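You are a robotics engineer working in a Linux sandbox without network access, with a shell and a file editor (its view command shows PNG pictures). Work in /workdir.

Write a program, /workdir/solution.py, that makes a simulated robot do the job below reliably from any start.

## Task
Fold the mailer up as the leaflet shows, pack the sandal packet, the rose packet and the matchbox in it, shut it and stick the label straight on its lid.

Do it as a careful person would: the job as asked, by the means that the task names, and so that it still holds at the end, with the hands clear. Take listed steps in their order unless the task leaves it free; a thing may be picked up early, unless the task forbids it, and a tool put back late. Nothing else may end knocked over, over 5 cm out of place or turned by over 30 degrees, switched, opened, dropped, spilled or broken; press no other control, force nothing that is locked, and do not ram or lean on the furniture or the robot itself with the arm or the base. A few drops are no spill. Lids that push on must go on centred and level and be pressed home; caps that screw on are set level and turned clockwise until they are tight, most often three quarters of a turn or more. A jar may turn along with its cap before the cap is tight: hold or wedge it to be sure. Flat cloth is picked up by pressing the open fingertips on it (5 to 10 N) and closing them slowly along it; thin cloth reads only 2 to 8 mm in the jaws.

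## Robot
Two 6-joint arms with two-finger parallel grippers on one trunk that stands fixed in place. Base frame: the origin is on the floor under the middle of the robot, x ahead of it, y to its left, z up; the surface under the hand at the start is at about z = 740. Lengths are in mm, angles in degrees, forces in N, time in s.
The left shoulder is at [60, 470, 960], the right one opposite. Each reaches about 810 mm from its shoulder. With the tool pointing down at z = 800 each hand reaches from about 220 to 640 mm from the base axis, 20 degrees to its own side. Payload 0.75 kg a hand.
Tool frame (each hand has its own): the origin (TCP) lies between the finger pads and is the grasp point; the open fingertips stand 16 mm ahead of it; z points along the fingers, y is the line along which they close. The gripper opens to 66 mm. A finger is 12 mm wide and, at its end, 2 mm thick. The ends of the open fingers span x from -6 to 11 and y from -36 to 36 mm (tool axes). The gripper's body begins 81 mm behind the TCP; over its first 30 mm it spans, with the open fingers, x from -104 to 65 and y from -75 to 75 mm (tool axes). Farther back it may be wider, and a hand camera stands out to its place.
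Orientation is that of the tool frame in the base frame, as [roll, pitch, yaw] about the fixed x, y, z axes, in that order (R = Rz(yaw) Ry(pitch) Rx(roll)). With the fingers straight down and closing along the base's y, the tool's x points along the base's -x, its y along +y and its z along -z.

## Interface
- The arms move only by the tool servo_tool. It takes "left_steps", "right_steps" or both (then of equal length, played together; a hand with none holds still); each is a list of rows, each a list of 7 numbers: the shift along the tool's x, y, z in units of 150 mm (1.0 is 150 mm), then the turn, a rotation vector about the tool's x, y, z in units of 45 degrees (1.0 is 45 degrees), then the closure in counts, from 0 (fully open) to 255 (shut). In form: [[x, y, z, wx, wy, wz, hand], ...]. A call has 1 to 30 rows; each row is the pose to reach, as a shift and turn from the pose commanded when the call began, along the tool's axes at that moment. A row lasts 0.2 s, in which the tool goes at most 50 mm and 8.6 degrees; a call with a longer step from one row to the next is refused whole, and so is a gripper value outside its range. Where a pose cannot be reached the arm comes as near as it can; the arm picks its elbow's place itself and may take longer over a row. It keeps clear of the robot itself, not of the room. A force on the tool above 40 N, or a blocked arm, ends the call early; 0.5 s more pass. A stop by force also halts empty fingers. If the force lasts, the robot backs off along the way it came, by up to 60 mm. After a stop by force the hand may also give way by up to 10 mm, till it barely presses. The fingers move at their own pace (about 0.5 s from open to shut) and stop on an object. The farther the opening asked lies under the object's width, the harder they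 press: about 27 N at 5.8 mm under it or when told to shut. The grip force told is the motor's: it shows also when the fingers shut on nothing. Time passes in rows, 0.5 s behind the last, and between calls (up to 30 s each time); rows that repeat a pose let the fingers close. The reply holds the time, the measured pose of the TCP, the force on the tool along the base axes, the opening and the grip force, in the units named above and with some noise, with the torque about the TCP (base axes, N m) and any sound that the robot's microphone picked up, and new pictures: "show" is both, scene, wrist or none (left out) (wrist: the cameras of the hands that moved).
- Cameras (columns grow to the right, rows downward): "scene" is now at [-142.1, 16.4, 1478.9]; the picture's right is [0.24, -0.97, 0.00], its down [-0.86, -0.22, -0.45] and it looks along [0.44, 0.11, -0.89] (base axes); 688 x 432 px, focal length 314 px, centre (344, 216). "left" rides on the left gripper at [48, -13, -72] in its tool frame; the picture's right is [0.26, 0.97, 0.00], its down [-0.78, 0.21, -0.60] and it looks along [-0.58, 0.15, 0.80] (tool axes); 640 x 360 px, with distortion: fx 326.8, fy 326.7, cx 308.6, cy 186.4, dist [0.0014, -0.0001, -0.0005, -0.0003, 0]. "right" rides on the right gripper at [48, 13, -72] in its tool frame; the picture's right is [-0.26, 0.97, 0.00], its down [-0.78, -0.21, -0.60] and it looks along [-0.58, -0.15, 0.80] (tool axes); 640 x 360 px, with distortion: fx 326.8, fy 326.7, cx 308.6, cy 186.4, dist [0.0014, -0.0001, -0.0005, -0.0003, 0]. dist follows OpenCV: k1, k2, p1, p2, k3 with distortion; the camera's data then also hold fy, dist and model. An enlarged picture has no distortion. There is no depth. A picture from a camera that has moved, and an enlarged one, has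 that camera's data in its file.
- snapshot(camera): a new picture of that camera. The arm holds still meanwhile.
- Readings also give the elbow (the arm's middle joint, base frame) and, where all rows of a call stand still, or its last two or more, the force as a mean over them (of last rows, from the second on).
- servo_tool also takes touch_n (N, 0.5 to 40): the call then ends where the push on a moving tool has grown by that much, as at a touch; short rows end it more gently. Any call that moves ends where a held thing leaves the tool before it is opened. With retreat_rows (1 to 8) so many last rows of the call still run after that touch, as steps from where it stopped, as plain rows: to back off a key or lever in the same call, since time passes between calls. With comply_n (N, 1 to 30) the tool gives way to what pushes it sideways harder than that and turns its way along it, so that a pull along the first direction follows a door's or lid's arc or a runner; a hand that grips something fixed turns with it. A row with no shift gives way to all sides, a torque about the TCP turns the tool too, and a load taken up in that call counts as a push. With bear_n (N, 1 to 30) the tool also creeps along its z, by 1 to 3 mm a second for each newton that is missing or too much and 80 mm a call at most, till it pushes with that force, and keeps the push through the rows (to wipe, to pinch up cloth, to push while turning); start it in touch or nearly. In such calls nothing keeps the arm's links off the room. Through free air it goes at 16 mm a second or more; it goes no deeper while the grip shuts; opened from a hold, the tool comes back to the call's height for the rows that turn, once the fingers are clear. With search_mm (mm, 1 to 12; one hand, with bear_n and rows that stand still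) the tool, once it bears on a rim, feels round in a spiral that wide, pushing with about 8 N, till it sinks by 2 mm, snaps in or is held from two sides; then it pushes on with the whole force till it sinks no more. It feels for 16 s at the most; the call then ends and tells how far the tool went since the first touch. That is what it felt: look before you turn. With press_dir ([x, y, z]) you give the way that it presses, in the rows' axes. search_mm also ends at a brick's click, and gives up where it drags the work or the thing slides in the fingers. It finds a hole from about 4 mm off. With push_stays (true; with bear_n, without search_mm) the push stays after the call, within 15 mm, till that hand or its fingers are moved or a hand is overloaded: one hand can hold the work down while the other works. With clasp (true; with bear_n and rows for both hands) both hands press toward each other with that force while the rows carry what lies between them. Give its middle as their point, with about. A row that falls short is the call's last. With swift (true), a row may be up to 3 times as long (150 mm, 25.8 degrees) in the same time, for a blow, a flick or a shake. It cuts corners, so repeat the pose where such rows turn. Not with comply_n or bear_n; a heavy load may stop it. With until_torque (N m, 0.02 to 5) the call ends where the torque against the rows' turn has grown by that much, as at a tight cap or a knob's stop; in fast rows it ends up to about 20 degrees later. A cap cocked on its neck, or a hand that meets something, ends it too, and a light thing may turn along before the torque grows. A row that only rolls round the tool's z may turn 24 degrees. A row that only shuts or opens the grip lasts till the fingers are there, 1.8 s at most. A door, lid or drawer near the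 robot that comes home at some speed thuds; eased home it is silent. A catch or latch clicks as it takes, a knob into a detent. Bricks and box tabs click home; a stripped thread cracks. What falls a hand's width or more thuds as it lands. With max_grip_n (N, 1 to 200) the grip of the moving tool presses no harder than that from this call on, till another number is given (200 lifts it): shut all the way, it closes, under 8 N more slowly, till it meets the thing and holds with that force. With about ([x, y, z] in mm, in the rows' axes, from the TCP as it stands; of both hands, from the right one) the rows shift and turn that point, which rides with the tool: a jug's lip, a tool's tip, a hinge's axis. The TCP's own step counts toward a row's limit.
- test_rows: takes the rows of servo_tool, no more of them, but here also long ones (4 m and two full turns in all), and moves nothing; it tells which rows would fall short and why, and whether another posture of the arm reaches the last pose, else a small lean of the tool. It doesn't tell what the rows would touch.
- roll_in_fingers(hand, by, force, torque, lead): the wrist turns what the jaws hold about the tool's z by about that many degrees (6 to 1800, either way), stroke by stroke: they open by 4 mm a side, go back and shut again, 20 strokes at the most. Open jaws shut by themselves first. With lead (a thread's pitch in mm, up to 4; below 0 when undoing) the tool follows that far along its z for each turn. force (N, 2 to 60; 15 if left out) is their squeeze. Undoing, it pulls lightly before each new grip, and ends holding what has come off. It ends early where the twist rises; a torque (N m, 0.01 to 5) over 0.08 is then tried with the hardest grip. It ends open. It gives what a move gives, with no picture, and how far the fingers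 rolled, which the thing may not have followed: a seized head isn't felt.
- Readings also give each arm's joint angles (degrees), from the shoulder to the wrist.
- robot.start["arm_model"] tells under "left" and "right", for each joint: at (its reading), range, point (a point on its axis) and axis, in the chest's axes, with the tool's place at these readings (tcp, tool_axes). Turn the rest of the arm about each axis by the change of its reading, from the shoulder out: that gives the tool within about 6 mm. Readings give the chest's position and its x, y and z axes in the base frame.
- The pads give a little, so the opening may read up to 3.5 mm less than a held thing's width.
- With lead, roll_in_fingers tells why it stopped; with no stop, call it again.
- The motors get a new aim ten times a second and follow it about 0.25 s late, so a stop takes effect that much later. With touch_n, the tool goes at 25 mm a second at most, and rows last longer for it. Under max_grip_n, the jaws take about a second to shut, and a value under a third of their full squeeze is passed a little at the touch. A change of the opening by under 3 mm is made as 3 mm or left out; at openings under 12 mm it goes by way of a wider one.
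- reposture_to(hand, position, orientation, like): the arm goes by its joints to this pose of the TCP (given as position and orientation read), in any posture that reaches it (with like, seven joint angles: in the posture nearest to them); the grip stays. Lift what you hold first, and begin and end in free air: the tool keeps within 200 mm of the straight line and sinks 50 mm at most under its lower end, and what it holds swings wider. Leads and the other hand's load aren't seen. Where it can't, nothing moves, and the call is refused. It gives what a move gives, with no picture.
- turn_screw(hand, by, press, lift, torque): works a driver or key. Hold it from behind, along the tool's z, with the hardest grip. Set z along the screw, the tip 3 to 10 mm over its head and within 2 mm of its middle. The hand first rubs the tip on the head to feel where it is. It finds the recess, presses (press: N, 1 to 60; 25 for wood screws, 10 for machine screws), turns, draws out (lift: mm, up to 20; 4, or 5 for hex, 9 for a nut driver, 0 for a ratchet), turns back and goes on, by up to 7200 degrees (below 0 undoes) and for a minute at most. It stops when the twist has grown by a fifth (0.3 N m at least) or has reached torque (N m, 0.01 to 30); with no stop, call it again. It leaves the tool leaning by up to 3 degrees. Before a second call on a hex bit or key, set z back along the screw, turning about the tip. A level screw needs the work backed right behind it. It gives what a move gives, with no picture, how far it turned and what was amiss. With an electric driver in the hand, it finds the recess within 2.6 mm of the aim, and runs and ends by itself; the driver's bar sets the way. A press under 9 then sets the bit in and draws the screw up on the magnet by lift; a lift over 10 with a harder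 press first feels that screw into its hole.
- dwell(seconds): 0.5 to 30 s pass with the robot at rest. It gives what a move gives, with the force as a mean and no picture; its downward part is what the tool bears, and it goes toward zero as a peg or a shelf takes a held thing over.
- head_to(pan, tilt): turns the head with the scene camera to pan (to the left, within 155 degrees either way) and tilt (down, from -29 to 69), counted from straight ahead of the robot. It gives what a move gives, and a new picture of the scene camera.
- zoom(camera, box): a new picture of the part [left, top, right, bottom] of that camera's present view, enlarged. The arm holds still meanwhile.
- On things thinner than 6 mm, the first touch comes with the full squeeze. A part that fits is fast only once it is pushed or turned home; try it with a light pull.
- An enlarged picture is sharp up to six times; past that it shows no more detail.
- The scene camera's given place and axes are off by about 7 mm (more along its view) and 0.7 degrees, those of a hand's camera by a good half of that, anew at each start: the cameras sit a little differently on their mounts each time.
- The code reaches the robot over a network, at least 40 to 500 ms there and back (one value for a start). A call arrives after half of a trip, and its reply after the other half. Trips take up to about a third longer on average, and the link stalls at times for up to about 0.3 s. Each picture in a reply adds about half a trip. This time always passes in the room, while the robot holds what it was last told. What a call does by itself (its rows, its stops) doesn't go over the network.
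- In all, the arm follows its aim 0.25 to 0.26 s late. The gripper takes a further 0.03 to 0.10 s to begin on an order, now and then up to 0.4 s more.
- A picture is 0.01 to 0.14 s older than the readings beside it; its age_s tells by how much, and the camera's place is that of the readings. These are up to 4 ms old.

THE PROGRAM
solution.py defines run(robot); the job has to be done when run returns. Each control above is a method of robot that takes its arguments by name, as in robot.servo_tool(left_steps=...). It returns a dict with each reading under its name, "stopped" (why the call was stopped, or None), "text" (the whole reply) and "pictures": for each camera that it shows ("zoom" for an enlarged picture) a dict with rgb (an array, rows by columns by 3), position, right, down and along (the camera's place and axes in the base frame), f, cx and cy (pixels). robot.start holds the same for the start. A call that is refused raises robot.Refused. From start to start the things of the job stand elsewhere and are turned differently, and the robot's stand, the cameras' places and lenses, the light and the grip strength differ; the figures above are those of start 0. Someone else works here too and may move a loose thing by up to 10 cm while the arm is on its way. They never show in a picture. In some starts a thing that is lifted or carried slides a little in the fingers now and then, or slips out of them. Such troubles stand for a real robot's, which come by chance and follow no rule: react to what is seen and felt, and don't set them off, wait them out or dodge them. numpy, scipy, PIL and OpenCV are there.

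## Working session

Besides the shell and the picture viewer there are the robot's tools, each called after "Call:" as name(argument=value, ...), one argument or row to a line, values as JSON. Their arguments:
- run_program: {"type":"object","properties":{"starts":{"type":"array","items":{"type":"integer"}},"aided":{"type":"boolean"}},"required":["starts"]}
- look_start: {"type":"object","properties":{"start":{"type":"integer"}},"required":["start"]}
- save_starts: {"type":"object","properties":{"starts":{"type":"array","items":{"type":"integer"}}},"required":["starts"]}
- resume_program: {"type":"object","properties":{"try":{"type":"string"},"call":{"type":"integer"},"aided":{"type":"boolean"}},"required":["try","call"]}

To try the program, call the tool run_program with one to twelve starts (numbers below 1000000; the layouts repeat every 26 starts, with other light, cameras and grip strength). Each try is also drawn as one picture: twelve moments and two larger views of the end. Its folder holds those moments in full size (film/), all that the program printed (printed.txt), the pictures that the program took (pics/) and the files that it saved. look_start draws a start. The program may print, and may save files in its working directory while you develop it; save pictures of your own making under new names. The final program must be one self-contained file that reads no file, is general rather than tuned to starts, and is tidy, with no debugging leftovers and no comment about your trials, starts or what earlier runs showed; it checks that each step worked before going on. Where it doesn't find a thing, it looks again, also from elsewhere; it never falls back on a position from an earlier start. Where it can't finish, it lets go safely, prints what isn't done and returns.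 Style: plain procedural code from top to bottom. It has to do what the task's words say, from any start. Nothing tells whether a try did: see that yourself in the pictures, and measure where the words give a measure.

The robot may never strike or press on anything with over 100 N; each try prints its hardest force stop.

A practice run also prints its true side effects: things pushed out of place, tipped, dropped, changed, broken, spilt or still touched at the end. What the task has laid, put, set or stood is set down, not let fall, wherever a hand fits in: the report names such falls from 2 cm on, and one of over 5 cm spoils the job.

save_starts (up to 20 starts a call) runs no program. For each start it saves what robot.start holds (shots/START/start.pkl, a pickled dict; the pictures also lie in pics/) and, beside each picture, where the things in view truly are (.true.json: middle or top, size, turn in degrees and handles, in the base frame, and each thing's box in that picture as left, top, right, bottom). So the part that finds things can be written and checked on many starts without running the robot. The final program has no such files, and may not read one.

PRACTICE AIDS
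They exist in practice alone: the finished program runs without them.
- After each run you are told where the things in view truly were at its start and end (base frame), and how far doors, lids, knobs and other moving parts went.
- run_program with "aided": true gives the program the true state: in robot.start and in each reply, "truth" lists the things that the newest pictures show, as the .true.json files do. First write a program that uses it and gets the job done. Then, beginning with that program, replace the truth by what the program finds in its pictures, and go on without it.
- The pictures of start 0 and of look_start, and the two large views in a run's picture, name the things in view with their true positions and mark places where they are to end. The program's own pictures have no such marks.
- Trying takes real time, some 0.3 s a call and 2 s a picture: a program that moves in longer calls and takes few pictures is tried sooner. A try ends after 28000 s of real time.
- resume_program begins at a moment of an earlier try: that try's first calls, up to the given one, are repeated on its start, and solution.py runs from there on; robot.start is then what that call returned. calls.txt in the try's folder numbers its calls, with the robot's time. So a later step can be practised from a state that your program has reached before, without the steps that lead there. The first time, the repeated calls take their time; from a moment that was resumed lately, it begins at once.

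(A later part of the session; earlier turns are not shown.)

```bash
cd /workdir && cat src/30_fold.py
```

```text
# ---------------------------------------------------------------- folding the tray

def press(hand, x, y, R, opening, force, height=CARD):
    """Set the fingertips on the flat card and press it to the table."""
    pose = tip_at(at(x, y, height + corner_drop(R) + abs(R[2, 1]) * (opening / 2 + 1)), R)
    swing(hand, shifted(pose, UP * 85), opening, max_grip_n=200)
    move(hand, [shifted(pose, UP * 10)], rest=2)
    move(hand, [pose, (*pose, -UP * force)], step=4, rest=1)


def press_floor(hand, x, y, towards, opening, force):
    press(hand, x, y, leaning(towards, np.cross(towards, UP), UP - vec(*towards) * (1, 1, 0)), opening, force)


def let_go(hand):
    pose = aim_of(hand)
    move(hand, [pose, shifted(pose, UP * 8)], step=4)
    move(hand, [shifted(pose, UP * 85)])


def pry(hand, edge, out, length, mount, start, top, force):
    """Bend a flap up with one hand: one fingertip presses the card down just inside the crease, the other pinches
    the flap's edge towards it, and the hand tilts about the first."""
    out = vec(*out)
    pivot = at(*edge, CARD) - way(*out) * (length + 3.5)
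    upright, axis, down = leaning(UP, out, mount), np.cross(way(*out), UP), -UP * 13
    width = length * cos(start) + 3.5

    def pose(tilt, opening, height=0.0):
        return tip_at(pivot + UP * height, turn(axis * tilt) @ upright, -way(*out), opening)

    wide = width + 5
    swing(hand, pose(0, wide, 70), wide, max_grip_n=200)
    move(hand, [pose(-1.5, wide, 10)], rest=2)
    move(hand, [pose(-1.5, wide), (*pose(-1.5, wide), down)], step=4, rest=1)
    note(state(hand))
    move(hand, [(*pose(-1.5, width), down)], opening=width - 8, rest=6, max_grip_n=force)
    pinched = opening_of(hand)
    move(hand, [(*pose(tilt, pinched), down) for tilt in np.linspace(3, top, 5)], step=4)
    note("pry", width, pinched, opening_of(hand), S["reply"][hand + "_grasp_force"]); peek(hand)
    wait(3)
    move(hand, [pose(top, pinched, 1)], step=8, opening=pinched + 1, max_grip_n=200)
    move(hand, [pose(top, pinched + 5, 3)], opening=pinched + 5, rest=1)
    move(hand, [pose(top * 0.6, pinched + 5, 6), pose(0, pinched + 5, 16), pose(0, pinched + 5, 70)], step=12)


def pry_front_wall():
    start = max(0, S["angles"]["front"])
    pry("left", (-35, -99), (0, -1, 0), 48, (1, 0, 0), start, *((20, 7) if start < 4 else (28, 9)))
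    look({"front": (start + 8, 10)})


def front_wall_grasp(floor, wall, lean=31):
    """The left hand's pose for holding the front wall, with the floor rolled up about the back crease by an angle
    and the wall pointing at another angle, counted from the lid's way upward."""
    crease = vec(-35, 51 - 102 * cos(floor), 102 * sin(floor) + CARD / 2)
    along = vec(0, cos(wall), sin(wall))
    R = leaning(along - vec(tan(lean), 0, 0), (0, sin(wall), -cos(wall)), (-1, 0, 0))
    return tip_at(at(*(crease + along * 24)), R)


def raise_front_wall():
    """With the floor held down, lift the front wall's edge on a finger pad till it stands, and take hold of it."""
    R, inward = leaning((-0.6, -0.05, 1), (0, 1, 0), (-1, 0, 0)), way(0, 1, 0)

    def pose(angle, back=0):
        return tip_at(at(-33, -51.75 - 48 * cos(angle) - back, max(48 * sin(angle) - 12, 1 + corner_drop(R))), R, -inward, 66)

    start = S["angles"]["front"]
    swing("left", shifted(pose(start, 7), UP * 70), 66, max_grip_n=200)
    move("left", [shifted(pose(start, 7), UP * 10), pose(start, 7)], step=10, rest=1)
    move("left", [pose(start)] + [(*pose(a), inward * 2.5) for a in np.linspace(start, 85, 13)], step=5, rest=1)
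    peek("left")
    p, R = front_wall_grasp(0, 95)
    play({"left": [(joints_for("left", p + inward * o / 2, R), counts(o), np.zeros(3))
                   for o in (66, 60, 50, 40, 30, 20, 10, 0, 0, 0)]})
    peek("left")


def crease_back_wall():
    """With the lid held flat, roll the floor over it by the front wall, and back again."""
    def pose(floor, push):
        return (*front_wall_grasp(floor, 95 - floor / 4, 31 + floor / 14),
                way(0, cos(floor), -sin(floor)) * push + way(0, sin(floor), cos(floor)) * push * min(1, floor / 80))

    press("right", 62, 178, leaning((0.6, -0.05, 1), (1, 0, 0), (0, 1, 0)), 0, 14)
    move("left", [pose(floor, 2) for floor in np.linspace(7, 123, 18)], step=10, rest=1)
    peek("left")
    wait(8)
    move("left", [pose(floor, 0) for floor in np.linspace(115, 72, 5)], step=10, rest=1)
    let_go("right")
    park("right")
    move("left", [pose(floor, 0) for floor in np.linspace(65, 0, 8)], step=10, rest=1)
    S["angles"].update(front=85, back=62)


def crease_front_wall():
    """With the floor held down, push the front wall well past upright with the nearer finger."""
    R, inward = leaning((-0.6, 0, 1), (0, 1, 0), (-1, 0, 0)), way(0, 1, 0)

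    def pose(angle, push=0):
        return (*tip_at(at(-35, -52 - 34 * cos(angle), 34 * sin(angle)), R, -inward, 40), way(0, sin(angle), cos(angle)) * push)

    move("left", [aim_of("left")], opening=40, rest=2)
    move("left", [pose(a, (a - 80) / 14) for a in np.linspace(85, 130, 6)], step=6, rest=1)
    peek("left")
    wait(8)
    move("left", [pose(a) for a in np.linspace(115, 55, 4)] + [shifted(pose(55), way(-30, 0, 70))], step=10)
    S["angles"]["front"] = 76


def crease_walls():
    before, flat = dict(S["angles"]), S["angles"]["back"] < 50
    press_floor("right", *((45, 22, (0.7, 0, 1), 36) if flat else (45, -5, (0.7, -0.1, 1), 24)), 14)
    raise_front_wall()
    if flat:
        let_go("right")
        crease_back_wall()
        press_floor("right", 45, -5, (0.7, -0.1, 1), 24, 14)
    crease_front_wall()
    let_go("right")
    park(*HANDS)
    S["angles"] = before
    look({"front": (76, 15), "back": (62, 15)})


def fold_ear(hand, wall):
    """Sweep an ear in with a fingertip, far past square, so that it springs back to about square."""
    s = -SIDE[hand]
    end, opening, lean, last = (1, 50, 0, 40) if wall == "back" else (-1, 0, 0.12, 36)
    R = leaning((0.5 * s, lean, 1), (0, 1, 0), (-s, 0, 0))

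    def pose(x, y, z=17):
        return tip_at(at(s * x, end * y, z), R, way(0, end, 0), opening)

    arc = [(121, 56), (114, 41), (103, 31), (89, 28), (77, 29), (68, last - 6), (63, last)]
    swing(hand, pose(160, 78, 75), opening, max_grip_n=200)
    move(hand, [pose(146, 78, 35), pose(138, 78, 20), pose(123, 78)], step=12)
    move(hand, [pose(*p) for p in arc], step=8, rest=2)
    peek(hand)
    wait(8)
    move(hand, [pose(*p) for p in arc[-2:1:-1]] + [pose(130, 28, 30), pose(160, 28, 85)], step=12)


def open_ears(hand):
    return [wall for wall in ("back", "front") if S["angles"][f"{hand} {wall} ear"] < 72]


def fold_ears(hand):
    s, walls = -SIDE[hand], open_ears(hand)
    press_floor(other(hand), -120 * s, -8, (-0.15 * s, -0.05, 1), 60, 12)
    for wall in walls:
        fold_ear(hand, wall)
    let_go(other(hand))
    look({**{f"{hand} {wall} ear": (86, 15) for wall in walls}, **{wall: (S["angles"][wall], 6) for wall in ("front", "back")}})


def hold_floor(hand):
    s = -SIDE[hand]
    press(hand, 28 * s, -6, leaning((0.35 * s, -0.1, 1), (0, 1, 0), (s, 0, 0)), 40, 14)


def pry_side(hand):
    s = -SIDE[hand]
    pry(hand, (185 * s, -22), (s, 0, 0), 47, (0, -1, 0), max(0, S["angles"][hand + " inner"]), 28, 8)
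    look({hand + " inner": (11, 8)})


def raise_side(hand):
    """Lift the side's pried end on a finger pad and push its outer wall up against the ears."""
    s = -SIDE[hand]
    R, inward = leaning((0.45 * s, -0.2, 1), (1, 0, 0), (0, 1, 0)), way(-s, 0, 0)

    def pose(x, z):
        return tip_at(at(s * x, -24, z + corner_drop(R)), R, -inward, 66)

    hold_floor(other(hand))
    swing(hand, pose(198, 70), 66, max_grip_n=200)
    move(hand, [pose(198, 10), pose(196, 1.5)], step=10, rest=1)
    path = [(186, 1), (180, 4), (172, 14), (160, 30), (145, 44), (128, 50), (108, 46), (95, 40), (84, 38)]
    move(hand, [(*pose(x, z), inward * 1.5) for x, z in path], step=6, rest=1)
    peek(hand)
    wait(5)
    move(hand, [pose(110, 40), pose(135, 45), pose(145, 100)], step=12)
    let_go(other(hand))
    look({hand + " outer": (50, 20), hand + " inner": (12, 5), **{wall: (S["angles"][wall], 4) for wall in ("front", "back")}})


def pinch_front_wall(hand):
    """Take the front wall by its faces and stand it up."""
    s = -SIDE[hand]
    R = leaning((0.15 * s, -cos(87), 1), (0, 1, 0), (s, 0, 0))

    def pose(angle, z=20):
        return tip_at(at(25 * s, -51 - 30 * cos(angle), z), R)

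    start = S["angles"]["front"]
    swing(hand, pose(start, 95), 34, max_grip_n=200)
    move(hand, [pose(start, 60), pose(start)], step=10, rest=1)
    move(hand, [pose(88)], opening=0, rest=5, max_grip_n=15)
    move(hand, [(*pose(88), -UP * 6)], step=4, rest=1)


def release(hand, opening, away):
    """Ease off, open, and take the hand that way."""
    pose = aim_of(hand)
    move(hand, [pose], step=4, rest=1)
    move(hand, [pose], opening=opening, rest=2, max_grip_n=200)
    move(hand, [shifted(pose, away)], step=15)


def stand_walls(hand):
    """With the front wall held upright, draw the back wall up by one fingertip on its ear's top edge, till the
    other fingertip comes down on the front ear. The two then hold both walls."""
    s = -SIDE[hand]

    def contact(wall, angle):
        end, t = (1, 0.15) if wall == "back" else (-1, 0.5)
        return folded(f"{hand} {wall} ear", {**S["angles"], wall: angle}, (s * (105.5 + 24.8 * t), end * (96 - 14 * t), CARD / 2))

    a, b = contact("front", 87), contact("back", 87)
    span, middle = (b - a) * (0, 1, 1), (a[0] + b[0]) / 2
    R = leaning(np.cross((1, 0, 0), unit(span)) + (0.3 * s, 0, 0), span, (-s, 0, 0))
    opening, start = np.linalg.norm(span) - 3, S["angles"]["back"]

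    def pose(back, push, lift=0.0):
        b = vec(middle, *contact("back", back)[1:])
        strut = unit(vec(middle, 51, 0) - b)
        return (*tip_at(at(*(b - span / 2)) + UP * lift, R), way(*strut) * push - way(0, 1, 0) * min(push, (back - start) / 30))

    pinch_front_wall(other(hand))
    swing(hand, shifted(pose(start, 0), way(s * 30, -15, 50)), opening, max_grip_n=200)
    move(hand, [pose(start, 0, 10)], step=10, rest=2)
    move(hand, [pose(start, 0), pose(start, 5)], step=3, rest=1)
    peek(hand)
    move(hand, [pose(b, 5) for b in np.linspace(start, 86, 9)[1:]], step=3, rest=1)
    move(hand, [(*pose(87, 0)[:2], -UP * 8)], step=3, rest=2)
    peek(hand)
    S["angles"].update(front=87, back=87)
    release(other(hand), 24, way(0, -15, 80))


def side_grasp(hand, height):
    return tip_at(at(-SIDE[hand] * 83.3, -3, height), leaning((0, -0.22, 1), (1, 0, 0), (0, -1, 0)))


def roll_side(hand):
    """Roll the side's inner wall over the ears with one finger while the other backs the outer wall; then pinch
    both lightly and slide down them, which draws the tab into its slot."""
    s = -SIDE[hand]
    R, inward = side_grasp(hand, 0)[1], way(-s, 0, 0)

    def row(outer, fold):
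        creases = {hand + " outer": outer, hand + " top": fold / 2, hand + " inner": fold / 2}
        tip, under = folded(hand + " inner", creases, [(s * 174, -3, 0), (s * 174, -3, 1)])
        opening = np.clip(88.5 - s * tip[0], 0, 44) if fold > 90 else 44
        return joints_for(hand, *tip_at(at(*tip), R, inward, opening)), counts(opening), way(*(under - tip)) * 1.5

    start = forward(hand, row(20, 20)[0] + S["offset"][hand])
    swing(hand, shifted(start, UP * 60), 44, max_grip_n=200)
    move(hand, [start], step=12)
    play({hand: [row(o, 20) for o in np.linspace(20, 72, 12)] + [row(o, f) for o, f in np.linspace((74, 25), (86, 60), 7)]})
    peek(hand)
    play({hand: [row(86 + max(0, f - 120) / 15, f) for f in np.r_[np.linspace(65, 180, 27), 180, 180]]})
    peek(hand)
    move(hand, [side_grasp(hand, 16)], opening=0, rest=8, max_grip_n=3)
    move(hand, [side_grasp(hand, 7)], step=1, rest=2)
    peek(hand)


def click_side(hand):
    """Press the side's top strip down till its tab clicks home."""
    pose, clicks = side_grasp(hand, 50), S["clicks"]
    move(hand, [shifted(pose, UP * 10)], opening=0, rest=3)
    move(hand, [pose], step=4)
    for force in range(4, 20, 3):
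        if S["clicks"] == clicks:
            move(hand, [(*pose, -UP * force)], step=4, rest=1)
            peek(hand)
    let_go(hand)


def lock_side(hand):
    """Close one side of the tray. Till a side is locked, the other hand must hold the front and back walls upright."""
    holder, clicks, before = other(hand), S["clicks"], dict(S["angles"])
    if S["locked"]:
        hold_floor(holder)
    else:
        stand_walls(holder)
    roll_side(hand)
    release(hand, 22, way(0, -10, 62))
    if S["clicks"] == clicks:
        click_side(hand)
    let_go(holder)
    shut = {"front": (88, 5), "back": (88, 5), hand + " outer": (90, 8), hand + " top": (87, 15), hand + " inner": (93, 15),
            hand + " front ear": (89, 1), hand + " back ear": (89, 1)}
    S["angles"].update({name: angle for name, (angle, _) in shut.items()})
    park(*HANDS)
    S["angles"] = before
    look({**shut, **{f"{holder} {wall} ear": (before[f"{holder} {wall} ear"], 5) for wall in ("front", "back")}})
    if S["clicks"] > clicks and S["angles"][hand + " outer"] > 82:
        S["locked"].append(hand)
```

```bash
cd /workdir && diff dev/bak/src_065/30_fold.py src/30_fold.py | head -220; cat src/25_hand.py src/26_room.py
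```

```text
3c3
< # ---------------------------------------------------------------- folding
---
> # ---------------------------------------------------------------- folding the tray
11d10
<     return pose
15c14
<     return press(hand, x, y, leaning(towards, np.cross(towards, UP), UP - vec(*towards) * (1, 1, 0)), opening, force)
---
>     press(hand, x, y, leaning(towards, np.cross(towards, UP), UP - vec(*towards) * (1, 1, 0)), opening, force)
20c19
<     play({hand: rows_through(hand, [pose, shifted(pose, UP * 8)], 4) })
---
>     move(hand, [pose, shifted(pose, UP * 8)], step=4)
24,42c23
< def drag(hand, goal):
<     """Slide the mailer over the table to a pose."""
<     out = rz(-S["box"][2]) @ unit((shoulder(hand) - (at(0, 0, 0) + place(goal, (0, 0, 0))) / 2) * (1, 1, 0))
<     p, R = press_floor(hand, 0, 0, out * 0.3 + UP, 64, 5)
<     start, change = S["box"], vec(*(goal - S["box"])[:2], wrap(goal[2] - S["box"][2]))
< 
<     def pose(change):
<         return place(start + change, (0, 0, 0)) + rz(change[2]) @ (p - at(0, 0, 0)), rz(change[2]) @ R, -UP * 5
< 
<     move(hand, [pose(change * t) for t in np.linspace(0.2, 1, 5)], step=8, rest=2)
<     (aimed, axes), (got, turned) = aim_of(hand), pose_of(hand)
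<     move(hand, [pose(change + vec(*(aimed - got)[:2], turn_of(axes @ turned.T)[2]))], step=4, rest=2)
<     got, turned = pose_of(hand)
<     move(hand, [(vec(*got[:2], p[2]), turned), (vec(*got[:2], p[2] + 8), turned)], step=4)
<     move(hand, [(got + UP * 85, turned)])
<     S["box"] = start + change
< 
< 
< def pry(hand, edge, out, length, mount, top, start=0.0, gap=5.0, force=7, hold=0):
---
> def pry(hand, edge, out, length, mount, start, top, force):
44c25
<     the flap's edge towards it, and the hand tilts about the first. Tells whether the edge came along."""
---
>     the flap's edge towards it, and the hand tilts about the first."""
53c34
<     wide = width + gap
---
>     wide = width + 5
56a38
>     note(state(hand))
60,63c42,43
<     held = S["reply"][hand + "_grasp_force"] > 2
<     note("pry", width, pinched, opening_of(hand), S["reply"][hand + "_grasp_force"], angles())
<     if held and hold:
<         wait(hold)
---
>     note("pry", width, pinched, opening_of(hand), S["reply"][hand + "_grasp_force"]); peek(hand)
>     wait(3)
67c47,52
<     return held
---
> 
> 
> def pry_front_wall():
>     start = max(0, S["angles"]["front"])
>     pry("left", (-35, -99), (0, -1, 0), 48, (1, 0, 0), start, *((20, 7) if start < 4 else (28, 9)))
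>     look({"front": (start + 8, 10)})
89a75
>     peek("left")
92a79
>     peek("left")
101,104c88,90
<     press("right", 62, 178, leaning((0.6, 0.05, 1), (1, 0, 0), (0, 1, 0)), 0, 14)
<     for b0, b1 in ((0, 45), (45, 90), (90, 123)):
<         move("left", [pose(b, 2) for b in np.linspace(b0, b1, 7)[1:]], step=10, rest=1)
<         note(state("left")); close(b1, zs=(0, 200))
---
>     press("right", 62, 178, leaning((0.6, -0.05, 1), (1, 0, 0), (0, 1, 0)), 0, 14)
>     move("left", [pose(floor, 2) for floor in np.linspace(7, 123, 18)], step=10, rest=1)
>     peek("left")
106c92
<     move("left", [pose(b, 0) for b in np.linspace(115, 72, 5)], step=10, rest=1)
---
>     move("left", [pose(floor, 0) for floor in np.linspace(115, 72, 5)], step=10, rest=1)
109,110c95,96
<     close('holder gone', zs=(0, 200))
<     move("left", [pose(b, 0) for b in np.linspace(65, 0, 8)], step=10, rest=1)
---
>     move("left", [pose(floor, 0) for floor in np.linspace(65, 0, 8)], step=10, rest=1)
>     S["angles"].update(front=85, back=62)
122c108
<     note(state("left"), angles())
---
>     peek("left")
124a111,126
>     S["angles"]["front"] = 76
> 
> 
> def crease_walls():
>     before, flat = dict(S["angles"]), S["angles"]["back"] < 50
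>     press_floor("right", *((45, 22, (0.7, 0, 1), 36) if flat else (45, -5, (0.7, -0.1, 1), 24)), 14)
>     raise_front_wall()
>     if flat:
>         let_go("right")
>         crease_back_wall()
>         press_floor("right", 45, -5, (0.7, -0.1, 1), 24, 14)
>     crease_front_wall()
>     let_go("right")
>     park(*HANDS)
>     S["angles"] = before
>     look({"front": (76, 15), "back": (62, 15)})
137,138c139,140
<     swing(hand, pose(180, 78, 70), opening, max_grip_n=200)
<     move(hand, [pose(155, 78), pose(123, 78)], step=12)
---
>     swing(hand, pose(160, 78, 75), opening, max_grip_n=200)
>     move(hand, [pose(146, 78, 35), pose(138, 78, 20), pose(123, 78)], step=12)
140c142
<     note(state(hand)); close('ear')
---
>     peek(hand)
144a147,170
> def open_ears(hand):
>     return [wall for wall in ("back", "front") if S["angles"][f"{hand} {wall} ear"] < 72]
> 
> 
> def fold_ears(hand):
>     s, walls = -SIDE[hand], open_ears(hand)
>     press_floor(other(hand), -120 * s, -8, (-0.15 * s, -0.05, 1), 60, 12)
>     for wall in walls:
>         fold_ear(hand, wall)
>     let_go(other(hand))
>     look({**{f"{hand} {wall} ear": (86, 15) for wall in walls}, **{wall: (S["angles"][wall], 6) for wall in ("front", "back")}})
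> 
> 
> def hold_floor(hand):
>     s = -SIDE[hand]
>     press(hand, 28 * s, -6, leaning((0.35 * s, -0.1, 1), (0, 1, 0), (s, 0, 0)), 40, 14)
> 
> 
> def pry_side(hand):
>     s = -SIDE[hand]
>     pry(hand, (185 * s, -22), (s, 0, 0), 47, (0, -1, 0), max(0, S["angles"][hand + " inner"]), 28, 8)
>     look({hand + " inner": (11, 8)})
> 
> 
152a179
>     hold_floor(other(hand))
155,157c182,184
<     for path in ([(186, 1), (180, 4), (172, 14)], [(160, 30), (145, 44)], [(128, 50), (108, 46)], [(95, 40), (84, 38)]):
<         move(hand, [(*pose(x, z), inward * 1.5) for x, z in path], step=6, rest=1)
<         note(state(hand)); close('side', xs=(0, 190), ys=(-70, 70))
---
>     path = [(186, 1), (180, 4), (172, 14), (160, 30), (145, 44), (128, 50), (108, 46), (95, 40), (84, 38)]
>     move(hand, [(*pose(x, z), inward * 1.5) for x, z in path], step=6, rest=1)
>     peek(hand)
160,163c187,188
< 
< 
< def other(hand):
<     return HANDS[hand == "left"]
---
>     let_go(other(hand))
>     look({hand + " outer": (50, 20), hand + " inner": (12, 5), **{wall: (S["angles"][wall], 4) for wall in ("front", "back")}})
169d193
< 
181a206,213
> def release(hand, opening, away):
>     """Ease off, open, and take the hand that way."""
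>     pose = aim_of(hand)
>     move(hand, [pose], step=4, rest=1)
>     move(hand, [pose], opening=opening, rest=2, max_grip_n=200)
>     move(hand, [shifted(pose, away)], step=15)
> 
> 
194c226
<     opening = np.linalg.norm(span) - 3
---
>     opening, start = np.linalg.norm(span) - 3, S["angles"]["back"]
201c233
<     start = S["angles"]["back"]
---
>     pinch_front_wall(other(hand))
204,210c236,240
<     move(hand, [pose(start, 0), pose(start, 5)], step=3, rest=1, show='both')
<     note(state(hand), angles())
<     for angles_ in (np.linspace(start, 75, 5), np.linspace(75, 86, 5)):
<         move(hand, [pose(b, 5) for b in angles_[1:]], step=3, rest=1, show='both')
<         note(state(hand), angles())
<     move(hand, [(*pose(87, 0)[:2], -UP * 8)], step=3, rest=2, show='both')
<     note(state(hand), angles())
---
>     move(hand, [pose(start, 0), pose(start, 5)], step=3, rest=1)
>     peek(hand)
>     move(hand, [pose(b, 5) for b in np.linspace(start, 86, 9)[1:]], step=3, rest=1)
>     move(hand, [(*pose(87, 0)[:2], -UP * 8)], step=3, rest=2)
>     peek(hand)
211a242,246
>     release(other(hand), 24, way(0, -15, 80))
> 
> 
> def side_grasp(hand, height):
>     return tip_at(at(-SIDE[hand] * 83.3, -3, height), leaning((0, -0.22, 1), (1, 0, 0), (0, -1, 0)))
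218c253
<     R, inward = leaning((0, -0.22, 1), (1, 0, 0), (0, -1, 0)), way(-s, 0, 0)
---
>     R, inward = side_grasp(hand, 0)[1], way(-s, 0, 0)
229,246c264,270
<     play({hand: [row(o, 20) for o in np.linspace(20, 72, 12)] + [row(o, f) for o, f in np.linspace((74, 25), (86, 60), 7)]}, show='both')
<     note(state(hand), angles())
<     play({hand: [row(86 + max(0, f - 120) / 15, f) for f in np.r_[np.linspace(65, 180, 27), 180, 180]]}, show='both')
<     note(state(hand), angles())
<     pinch = tip_at(at(s * 83.3, -3, 16), R)
<     move(hand, [pinch], opening=0, rest=8, max_grip_n=3, show='both')
<     note(state(hand), angles())
<     move(hand, [shifted(pinch, -UP * 9)], step=1, rest=2, show='both')
<     note(state(hand), angles())
<     return clicked()
< 
< 
< def clicked():
<     return "click" in S["reply"].get("heard", "")
< 
< 


# ---------------------------------------------------------------- hand poses

def counts(opening):
    return int(round(np.clip(255 * (1 - opening / 66), 0, 255)))


def opening_of(hand):
    return S["reply"][hand + "_opening"]


def leaning(towards, closing, mount):
    """Tool axes from directions in the mailer's axes: where the wrist lies from the fingertips, the line along
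    which the fingers close, and the side on which the bulky camera mount is to stand."""
    R = tool_axes(-way(*towards), way(*closing))
    return R if R[:, 0] @ way(*mount) < 0 else R @ rz(180)


def tip_at(point, R, side=0, opening=0.0):
    """TCP pose that puts a fingertip (that on the side of a direction, or the middle of both) at a point."""
    finger = np.sign(R[:, 1] @ side) if np.ndim(side) else 0
    return point - R @ (TIP + vec(0, finger * opening / 2, 0)), R


def tip_of(hand, side=0):
    p, R = pose_of(hand)
    return p - tip_at(np.zeros(3), R, side, opening_of(hand))[0]


def corner_drop(R):
    """How far a fingertip's lower corner lies under the middle of its end."""
    return 5 * abs(R[2, 0])


def move(hand, poses, step=20.0, opening=None, rest=0, **options):
    grip = None if opening is None else counts(opening)
    return play({hand: rows_through(hand, poses, step, grip, rest)}, **options)


def shifted(pose, by):
    return pose[0] + by, pose[1]


def wait(seconds):
    S["reply"] = S["robot"].dwell(seconds=seconds)


# ---------------------------------------------------------------- keeping clear of things

def arm_balls(hand, q, opening):
    """Balls that together hold a hand and its forearm: their centres and radii. q are the true joints."""
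    p, R = forward(hand, q)
    balls = [(-82, 0, -100, 28), (50, -13 * SIDE[hand], -78, 14)] + [(0, 0, z, 33) for z in (-130, -165, -200)]
    for s in (1, -1):
        balls += [(2 - 3 * t, s * (opening / 2 + 2 + 12 * t), 16 - 70 * t, 4 + 16 * t) for t in (0.05, 0.2, 0.4, 0.65, 1)]
        balls += [(0, s * y, z, 22) for y in (20, 55) for z in (-88, -110)]
    if hand == "right" and S["carrying"]:
        balls += [(x, 0, 12, 24) for x in (-20, 20)]
    balls, fore = np.array(balls), (rz(q[0]) @ ry(q[1] + q[2] - 90))[:, 0]
    forearm = p - R[:, 2] * HAND - np.outer(np.arange(35, FOREARM, 35), fore)
    return np.vstack([p + balls[:, :3] @ R.T, forearm]), np.r_[balls[:, 3], np.full(len(forearm), 34)]


def balls_now(hand):
    return arm_balls(hand, S["aim"][hand] + S["offset"][hand], 66 * (1 - S["grip"][hand] / 255))


def block_points(pose, size, shift=(0, 0, 0)):
    """Points all through a block that stands on the table."""
    axes = [np.linspace(-a / 2, a / 2, int(a / 9) + 2) for a in size]
    return place(pose, np.stack(np.meshgrid(*axes), -1).reshape(-1, 3) + (0, 0, size[2] / 2) + shift)


def mailer_points():
    return carried(panel_frames(S["box"], S["angles"]), FLAT_PANEL, FLAT)


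def obstacles(without=None, mailer=True):
    goods = [block_points(pose, GOODS[name]) for name, pose in S["goods"].items() if name not in (without, S["carrying"])]
    return cKDTree(np.vstack([S["clutter"], *goods] + [mailer_points()] * mailer))


def room_for(hand, q, opening, things):
    """How far the hand, at these joints, keeps from the things, the robot's plate and the other arm."""
    centres, radii = arm_balls(hand, q + S["offset"][hand], opening)
    others, other_radii = balls_now(other(hand))
    plate = np.hypot(np.maximum(centres[:, 0] - 190, 0), np.maximum(centres[:, 2] - 830, 0))
    arm = (np.linalg.norm(centres[:, None] - others, axis=2) - other_radii).min(1)
    return (np.min([things.query(centres, distance_upper_bound=80)[0], plate, arm, centres[:, 2] - TABLE + 8], 0) - radii).min()


def plan_swing(hand, goal, opening):
    """A path of the joints to a goal, bowed upward, inward or aside as little as it takes to keep clear."""
    start, things, t = S["aim"][hand], obstacles(), np.linspace(0, 1, 41)[:, None]
    ends = [(forward(hand, q)[0], room_for(hand, q, opening, things)) for q in (start, goal)]
    bows = [vec(aside * SIDE[hand], -up - inward / 2, inward, 0, up / 2, 0)
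            for up in (0, 5, 10, 17, 26, 36) for inward in (0, 14, 30) for aside in (0, 8, 18, 32)]
    best = (-np.inf, None)
    for bow in sorted(bows, key=np.linalg.norm):
        path = start + (goal - start) * t * t * (3 - 2 * t) + np.sin(np.pi * t) * bow
        path = np.clip(path, np.minimum(JOINT_LOW + 3, np.minimum(start, goal)), np.maximum(JOINT_HIGH - 3, np.maximum(start, goal)))
        spare = np.inf
        for q in path[1:-1]:
            p = forward(hand, q)[0]
            wanted = min(22, *[room - 3 + 0.2 * np.linalg.norm(p - end) for end, room in ends])
            spare = min(spare, room_for(hand, q, opening, things) - wanted)
            if spare <= best[0]:
                break
        if spare > best[0]:
            best = (spare, path)
        if spare >= 0:
            break
    if best[0] < 0: note("  tight swing", hand, best[0], [e[1] for e in ends])
    return best[1]


def swing(hand, pose, opening=None, rest=0, **options):
    """Take the hand through the air to a pose."""
    now = 66 * (1 - S["grip"][hand] / 255)
    path = plan_swing(hand, joints_for(hand, *pose), now if opening is None else max(now, opening))
    return play({hand: rows_along(hand, path, None if opening is None else counts(opening), rest)}, **options)


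def park(*hands):
    for hand in sorted(hands, key=lambda hand: -aim_of(hand)[0][2]):
        if np.linalg.norm(aim_of(hand)[0] - parked(hand)[0]) > 20:
            swing(hand, parked(hand))


def other(hand):
    return HANDS[hand == "left"]


# ---------------------------------------------------------------- looking

def scene_view(points, margin=12):
    return dict(zoom_on(points, margin), arms=[balls_now(hand) for hand in HANDS])


def whole_table():
    return scene_view([(x, y, TABLE) for x in (220, 700) for y in (-360, 400)], 0)


def hand_view(hand):
    """The newest picture of a hand's camera, with the camera's true pose."""
    p, R = pose_of(hand)
    centres, radii = arm_balls(hand, read_joints(S["reply"], hand) + S["offset"][hand], opening_of(hand))
    fingers, mount = (centres - p) @ R[:, 2] > -40, S["mount"][hand]
    return dict(S["reply"]["pictures"][hand], p=p + R @ mount["p"], R=R @ mount["R"], arms=[(centres[fingers], radii[fingers])])


def look(doubts=None):
    """With the hands out of the way, find the mailer again, and the angles of those creases that are in doubt.
    doubts gives each one's likely angle and by how much that may be off."""
    park(*HANDS)
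    doubts = {**{name: (S["angles"][name], 1.5) for name in ("front", "back", "lid")}, **(doubts or {})}
    before, spreads = S["box"], {name: spread for name, (_, spread) in doubts.items()}
    guesses = [{**S["angles"], **{name: angle for name, (angle, _) in doubts.items()}}, S["angles"]]
    for attempt in range(3):
        if attempt:
            S["angles"] = guesses[attempt - 1]
            S["box"] = search_mailer(whole_table())[0]
        S["angles"] = guesses[0]
        cam, fits = scene_view(mailer_points(), 18), []
        for angles in guesses:
            fits.append(fit_mailer(cam, S["box"], angles, spreads))
            if fits[-1][2] > 0.85:
                break
        pose, angles, share = max(fits, key=lambda fit: fit[2])
        if share > 0.55:
            S["box"], S["angles"] = vec(*pose[:2], wrap(pose[2] + 90) - 90), angles
            note("look", [round(float(f[2]), 2) for f in fits], seen_against_truth(spreads))
            return
        note("  lost %.2f" % share, pose, angles_now())
        S["box"] = before
    raise Failed("the mailer was lost from sight")


def find_on_table(name, near=None):
    """Measure a good or the label in a close view; look for it all over the table if it is not near that pose."""
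    base = FEEDER_TOP if name == "label" else CARD / 2
    sides = [(130, 450), (-60, 300)] if name == "label" else [(-400, 40), (-140, 300), (-540, -160)]
    for side in [None] + sides + sides[:1]:
        if side:
            near = find_thing(scene_view([(x, y, TABLE + base) for x in (260, 700) for y in side], 0), name, base, least=0.45)
        if near is not None:
            pose = find_thing(scene_view(block_corners(near, SIZES[name], base)), name, base, near, 0.6)
            note(name, S["share"], thing_against_truth(name, pose))
            if pose is not None:
                return vec(*pose[:2], wrap(pose[2] + 90, 180) - 90)
    raise Failed(f"the {name} was not found")


def find_clutter():
    """Note where the things stand that are no part of the job: whatever is not the table's colour, and the feeder."""
    cam, pitch = scene_view([(x, y, TABLE) for x in (250, 720) for y in (-500, 320)], 0), 5
    plan = from_above(cam, (250, 720), (-500, 320), pitch, TABLE)
    hue, saturation, _ = cv2.cvtColor(plan.astype(np.float32), cv2.COLOR_RGB2HSV).transpose(2, 0, 1)
    vivid = (abs(hue - 195) > 38) & (saturation > 0.33)
    v, u = np.nonzero(cv2.morphologyEx(((warmth(plan)[1] > -0.015) | vivid).astype(np.uint8), cv2.MORPH_OPEN, np.ones((3, 3))))
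    spots = np.c_[250 + u * pitch, -500 + v * pitch, u * 0 + TABLE]
    feeder = np.vstack([block_points(S["label"], (120, 118, FEEDER_TOP), (0, 42, 0)),
                        block_points(S["label"], (60, 24, 1), (0, -28, FEEDER_TOP))])
    known = np.vstack([mailer_points(), feeder] + [block_points(pose, GOODS[name]) for name, pose in S["goods"].items()])
    spots = spots[cKDTree(project(cam, known)).query(project(cam, spots))[0] > 12 * cam["f"] / 900]
    S["clutter"] = np.vstack([spots + UP * z for z in (8, 28, 46)] + [feeder])
```

```bash
cd /workdir && cat src/70_job.py dev/e31.py dev/common.py dev/harness.py dev/build.py
```

```text
# ---------------------------------------------------------------- the job

def until(done, step, trouble, tries=3):
    """Repeat a step till what is seen and heard bears it out."""
    for _ in range(tries):
        if not done():
            step()
    if not done():
        raise Failed(trouble)


def angle(name):
    return S["angles"][name]


def survey_table():
    calibrate()
    look()
    S["label"] = find_on_table("label")
    find_goods(GOODS)
    find_clutter()
    checkpoint("seen")


def fold_walls():
    until(lambda: angle("front") > 13, pry_front_wall, "the front wall could not be lifted", 6)
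    checkpoint("pried")
    until(lambda: angle("front") > 62 and angle("back") > 50, crease_walls, "the front and back walls do not stand")
    checkpoint("walls")
    for hand in HANDS:
        until(lambda: not open_ears(hand), lambda: fold_ears(hand), f"the {hand} ears are not folded in")
        checkpoint("ears")


def fold_side(hand):
    until(lambda: angle(hand + " inner") > 6, lambda: pry_side(hand), f"the {hand} side could not be lifted", 5)
    until(lambda: angle(hand + " outer") > 35, lambda: raise_side(hand), f"the {hand} side does not stand")
    checkpoint("side up")
    until(lambda: hand in S["locked"], lambda: lock_side(hand), f"the {hand} side is not locked", 1)
    checkpoint("locked")


def pack_goods():
    for name in GOODS:
        if name == "matchbox":
            spread_packets()
        until(lambda: name in S["packed"], lambda: pack(name), f"the {name} is not packed", 6)
    checkpoint("packed")


def shut_mailer():
    for hand in HANDS:
        until(lambda: angle(hand + " wing") > 84, lambda: crease_wing(hand), f"the lid's {hand} wing is not folded")
    checkpoint("wings")
    until(lambda: angle("lid") > 70, shut_lid, "the lid is not down", 1)
    press_lid()
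    checkpoint("shut")
def experiment():
    try:
        survey_table(); set_out(); checkpoint('set'); fold_walls(); fold_side('right'); fold_side('left'); pack_goods(); shut_mailer()
    finally:
        close('end',zs=(0,180)); S['robot'].head_to(pan=150,tilt=0)
LONG={'front':'front wall','back':'back wall','tuck':'tuck flap','lid':'lid',**{h+' '+a:h+' '+b for h in HANDS for a,b in (('front ear','front ear'),('back ear','back ear'),('outer','outer wall'),('top','wall top'),('inner','inner wall'),('wing','lid wing'))}}
def ang(name):
    t=truth().get('mailer '+LONG[name]); return t['now'] if t else np.nan
def close(tag,xs=(-190,190),ys=(-110,150),zs=(0,120)):
    c=zoom_on([at(x,y,z) for x in xs for y in ys for z in zs]); note(tag,angles()); return c
def true_box():
    T=truth(); m=T['mailer']; x0=vec(m['centre'][0],m['centre'][1],m['yaw']); P=[(vec(0,0,0),vec(*m['centre']))]; A=[]
    for n,loc,ax in (('front wall',(0,-50.9,0),(-1,0,0)),('back wall',(0,50.9,0),(1,0,0)),('left outer wall',(-85.7,0,0),(0,1,0)),('right outer wall',(85.7,0,0),(0,-1,0))):
        t=T.get('mailer '+n)
        if t: P.append((vec(*loc),vec(*t['pivot']))); A.append((vec(*ax),vec(*t['axis'])))
    return least_squares(lambda x:np.concatenate([(place(x,a)-b)[:2] for a,b in P]+[(rz(x[2])@a-b)[:2]*100 for a,b in A]+[[x[2]-x0[2]]]),x0).x
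def follow_truth():
    if 'mailer' not in truth(): note('no truth'); return
    S.setdefault('bias',S['box']-true_box()); S['box']=true_box()+S['bias']
    S.setdefault('angles',{}).update({n:ang(n) for n in LONG if ang(n)==ang(n)})
def mf(p): return rz(S['box'][2]).T@(p-at(0,0,0))
def true_good(n):
    t=truth().get(n); 
    if not t: return None
    return vec(t['centre'][0],t['centre'][1],t['yaw'])+vec(*S['bias'][:2],0)
def goods_in_box():
    T=truth(); return {n[:4]:(mf(vec(*T[n]['centre']))+rz(S['box'][2]).T@vec(*S['bias'][:2],0)).round().tolist()+[round(wrap(T[n]['yaw']-S['box'][2],180)),T[n]['tilt']] for n in GOODS if n in T}
def label_shot(r=75):
    p=tip_of('left')+vec(30,0,-20); c=zoom_on([p+vec(x,y,0) for x in (-r,r) for y in (-r,r)]); t=truth().get('label'); note('label',t and (t['centre'],t['yaw'],t['tilt'],t['size'])); return c
def angles_now(): return angles()
def abbr(n): return ''.join(w[0] for w in n.split()) if ' ' in n else n
def seen_against_truth(doubts):
    T=truth(); o='%s '%S['box']
    if 'mailer' in T:
        S.setdefault('bias',S['box']-true_box()); e=S['box']-true_box()-S['bias']; e[2]=wrap(e[2])
        if abs(e).max()>1: o+='ERR%s '%e
        if T['mailer']['tilt']: o+='TILT%d '%T['mailer']['tilt']
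    return o+' '.join('%s=%d%s'%(abbr(n),round(S['angles'][n]),'' if abs(ang(n)-S['angles'][n])<2 else '?' if ang(n)!=ang(n) else '(%d)'%ang(n)) for n in doubts if doubts[n]>2 or abs(ang(n)-S['angles'][n])>3)
def thing_against_truth(n,pose):
    t=truth().get(n)
    if pose is None or not t: return pose
    e=pose-vec(*t['centre'][:2],t['yaw']); e[2]=wrap(e[2],180); return '%s err %s'%(pose,e)
DEBUG=False
def peek(hand):
    note(' ',inspect.stack()[1].function,state(hand))
    if DEBUG: close('   ',zs=(0,180))
import inspect


# ================= dev harness
import pickle, os, copy, time, traceback
np.set_printoptions(precision=1, suppress=True, linewidth=200)
LOG = []
def note(*a):
    with open('notes.txt', 'a') as f:
        print('[%d]' % S.get('calls', 0), *[round(float(x), 2) if isinstance(x, (float, np.floating)) else x for x in a], file=f)
SHORT = {'front wall':'F','back wall':'B','left front ear':'eLF','right front ear':'eRF','left back ear':'eLB','right back ear':'eRB','left outer wall':'oL','right outer wall':'oR','left wall top':'tL','right wall top':'tR','left inner wall':'iL','right inner wall':'iR','lid':'lid','tuck flap':'tuck','left lid wing':'wL','right lid wing':'wR'}
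def truth(r=None):
    r = r or S.get('last') or S['reply']
    return {t['name']: t for t in r.get('truth', [])}
def angles(r=None):
    T = truth(r); m = T.get('mailer')
    return (('%s y%d t%d ' % ([int(x) for x in m['centre']], m['yaw'], m['tilt'])) if m else '') + ' '.join('%s=%d' % (v, round(T['mailer ' + k]['now'])) for k, v in SHORT.items() if 'mailer ' + k in T)
class Spy:
    def __init__(s, robot): s.r = robot; s.start = robot.start; s.Refused = robot.Refused
    def __getattr__(s, name):
        f = getattr(s.r, name)
        def g(**k):
            try: r = f(**k)
            finally: S['calls'] = S.get('calls', 0) + 1
            S['last'] = r
            LOG.append(dict(n=S['calls'], name=name, args=k, stage=S.get('stage'), reply={a: b for a, b in r.items() if a != 'pictures'}, command=copy.deepcopy(S.get('command')), aim=copy.deepcopy(S.get('aim')), **{a: copy.deepcopy(S.get(a)) for a in ('push','grip','heading','box')}))
            if name == 'servo_tool':
                why = r['stopped'] or next((v for a, v in r.items() if 'out of reach' in a), None)
                if why and 'touch' not in why[:90]: note('  !!', why[:200])
                for a in r:
                    if 'sound' in a or 'heard' in a: note('  sound', a, r[a])
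            return r
        return g
def checkpoint(name):
    S['stage'] = name
    note('== checkpoint', name, angles())
    pickle.dump({k: v for k, v in S.items() if k not in ('robot', 'last')}, open('ck_%d.pkl' % S['calls'], 'wb'))
def state(hand, pt=None):
    p, R = pose_of(hand); a, _ = aim_of(hand)
    tip = p + R @ (TIP if pt is None else pt); b = S['box']
    return '%s tip %s lag %s F %s o%.1f' % (hand[0], rz(b[2]).T @ (tip - place(b, (0, 0, 0))), rz(b[2]).T @ (a - p), rz(b[2]).T @ vec(*S['reply'][hand + '_wrist_force']), S['reply'][hand + '_opening'])
def shot(tag='', wide=1.0):
    c = zoom_on(place(S['box'], [(x * wide, y * wide, z) for x in (-150, 150) for y in (-100, 130) for z in (0, 110)]))
    note('shot', tag, angles())
    return c
def run(robot):
    spy = Spy(robot)
    try:
        if RESUME:
            S.update(pickle.load(open(RESUME, 'rb'))); S['robot'] = spy; S['reply'] = robot.start if 'left_position' in robot.start else S['reply']
        else:
            begin(spy); S['calls'] = 0
        experiment()
    except Failed as e:
        note('FAILED', e); print('FAILED', e)
    except Exception:
        note(traceback.format_exc()); print(traceback.format_exc()[-600:])
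    finally:
        pickle.dump(dict(log=LOG, S={k: v for k, v in S.items() if k not in ('robot', 'last')}), open('log.pkl', 'wb'))
import sys,glob,os
# build.py exp.py [run call]
src=''.join(open(f).read() for f in sorted(glob.glob('/workdir/src/*.py')))
res=None
if len(sys.argv)>2:
    res=f'/workdir/runs/{sys.argv[2]}/ck_{sys.argv[3]}.pkl'; assert os.path.exists(res),res
open('/workdir/solution.py','w').write(src+open('/workdir/dev/harness.py').read()+open('/workdir/dev/common.py').read()+f'\nRESUME={res!r}\n'+open(sys.argv[1]).read())
compile(open('/workdir/solution.py').read(),'s','exec')
```

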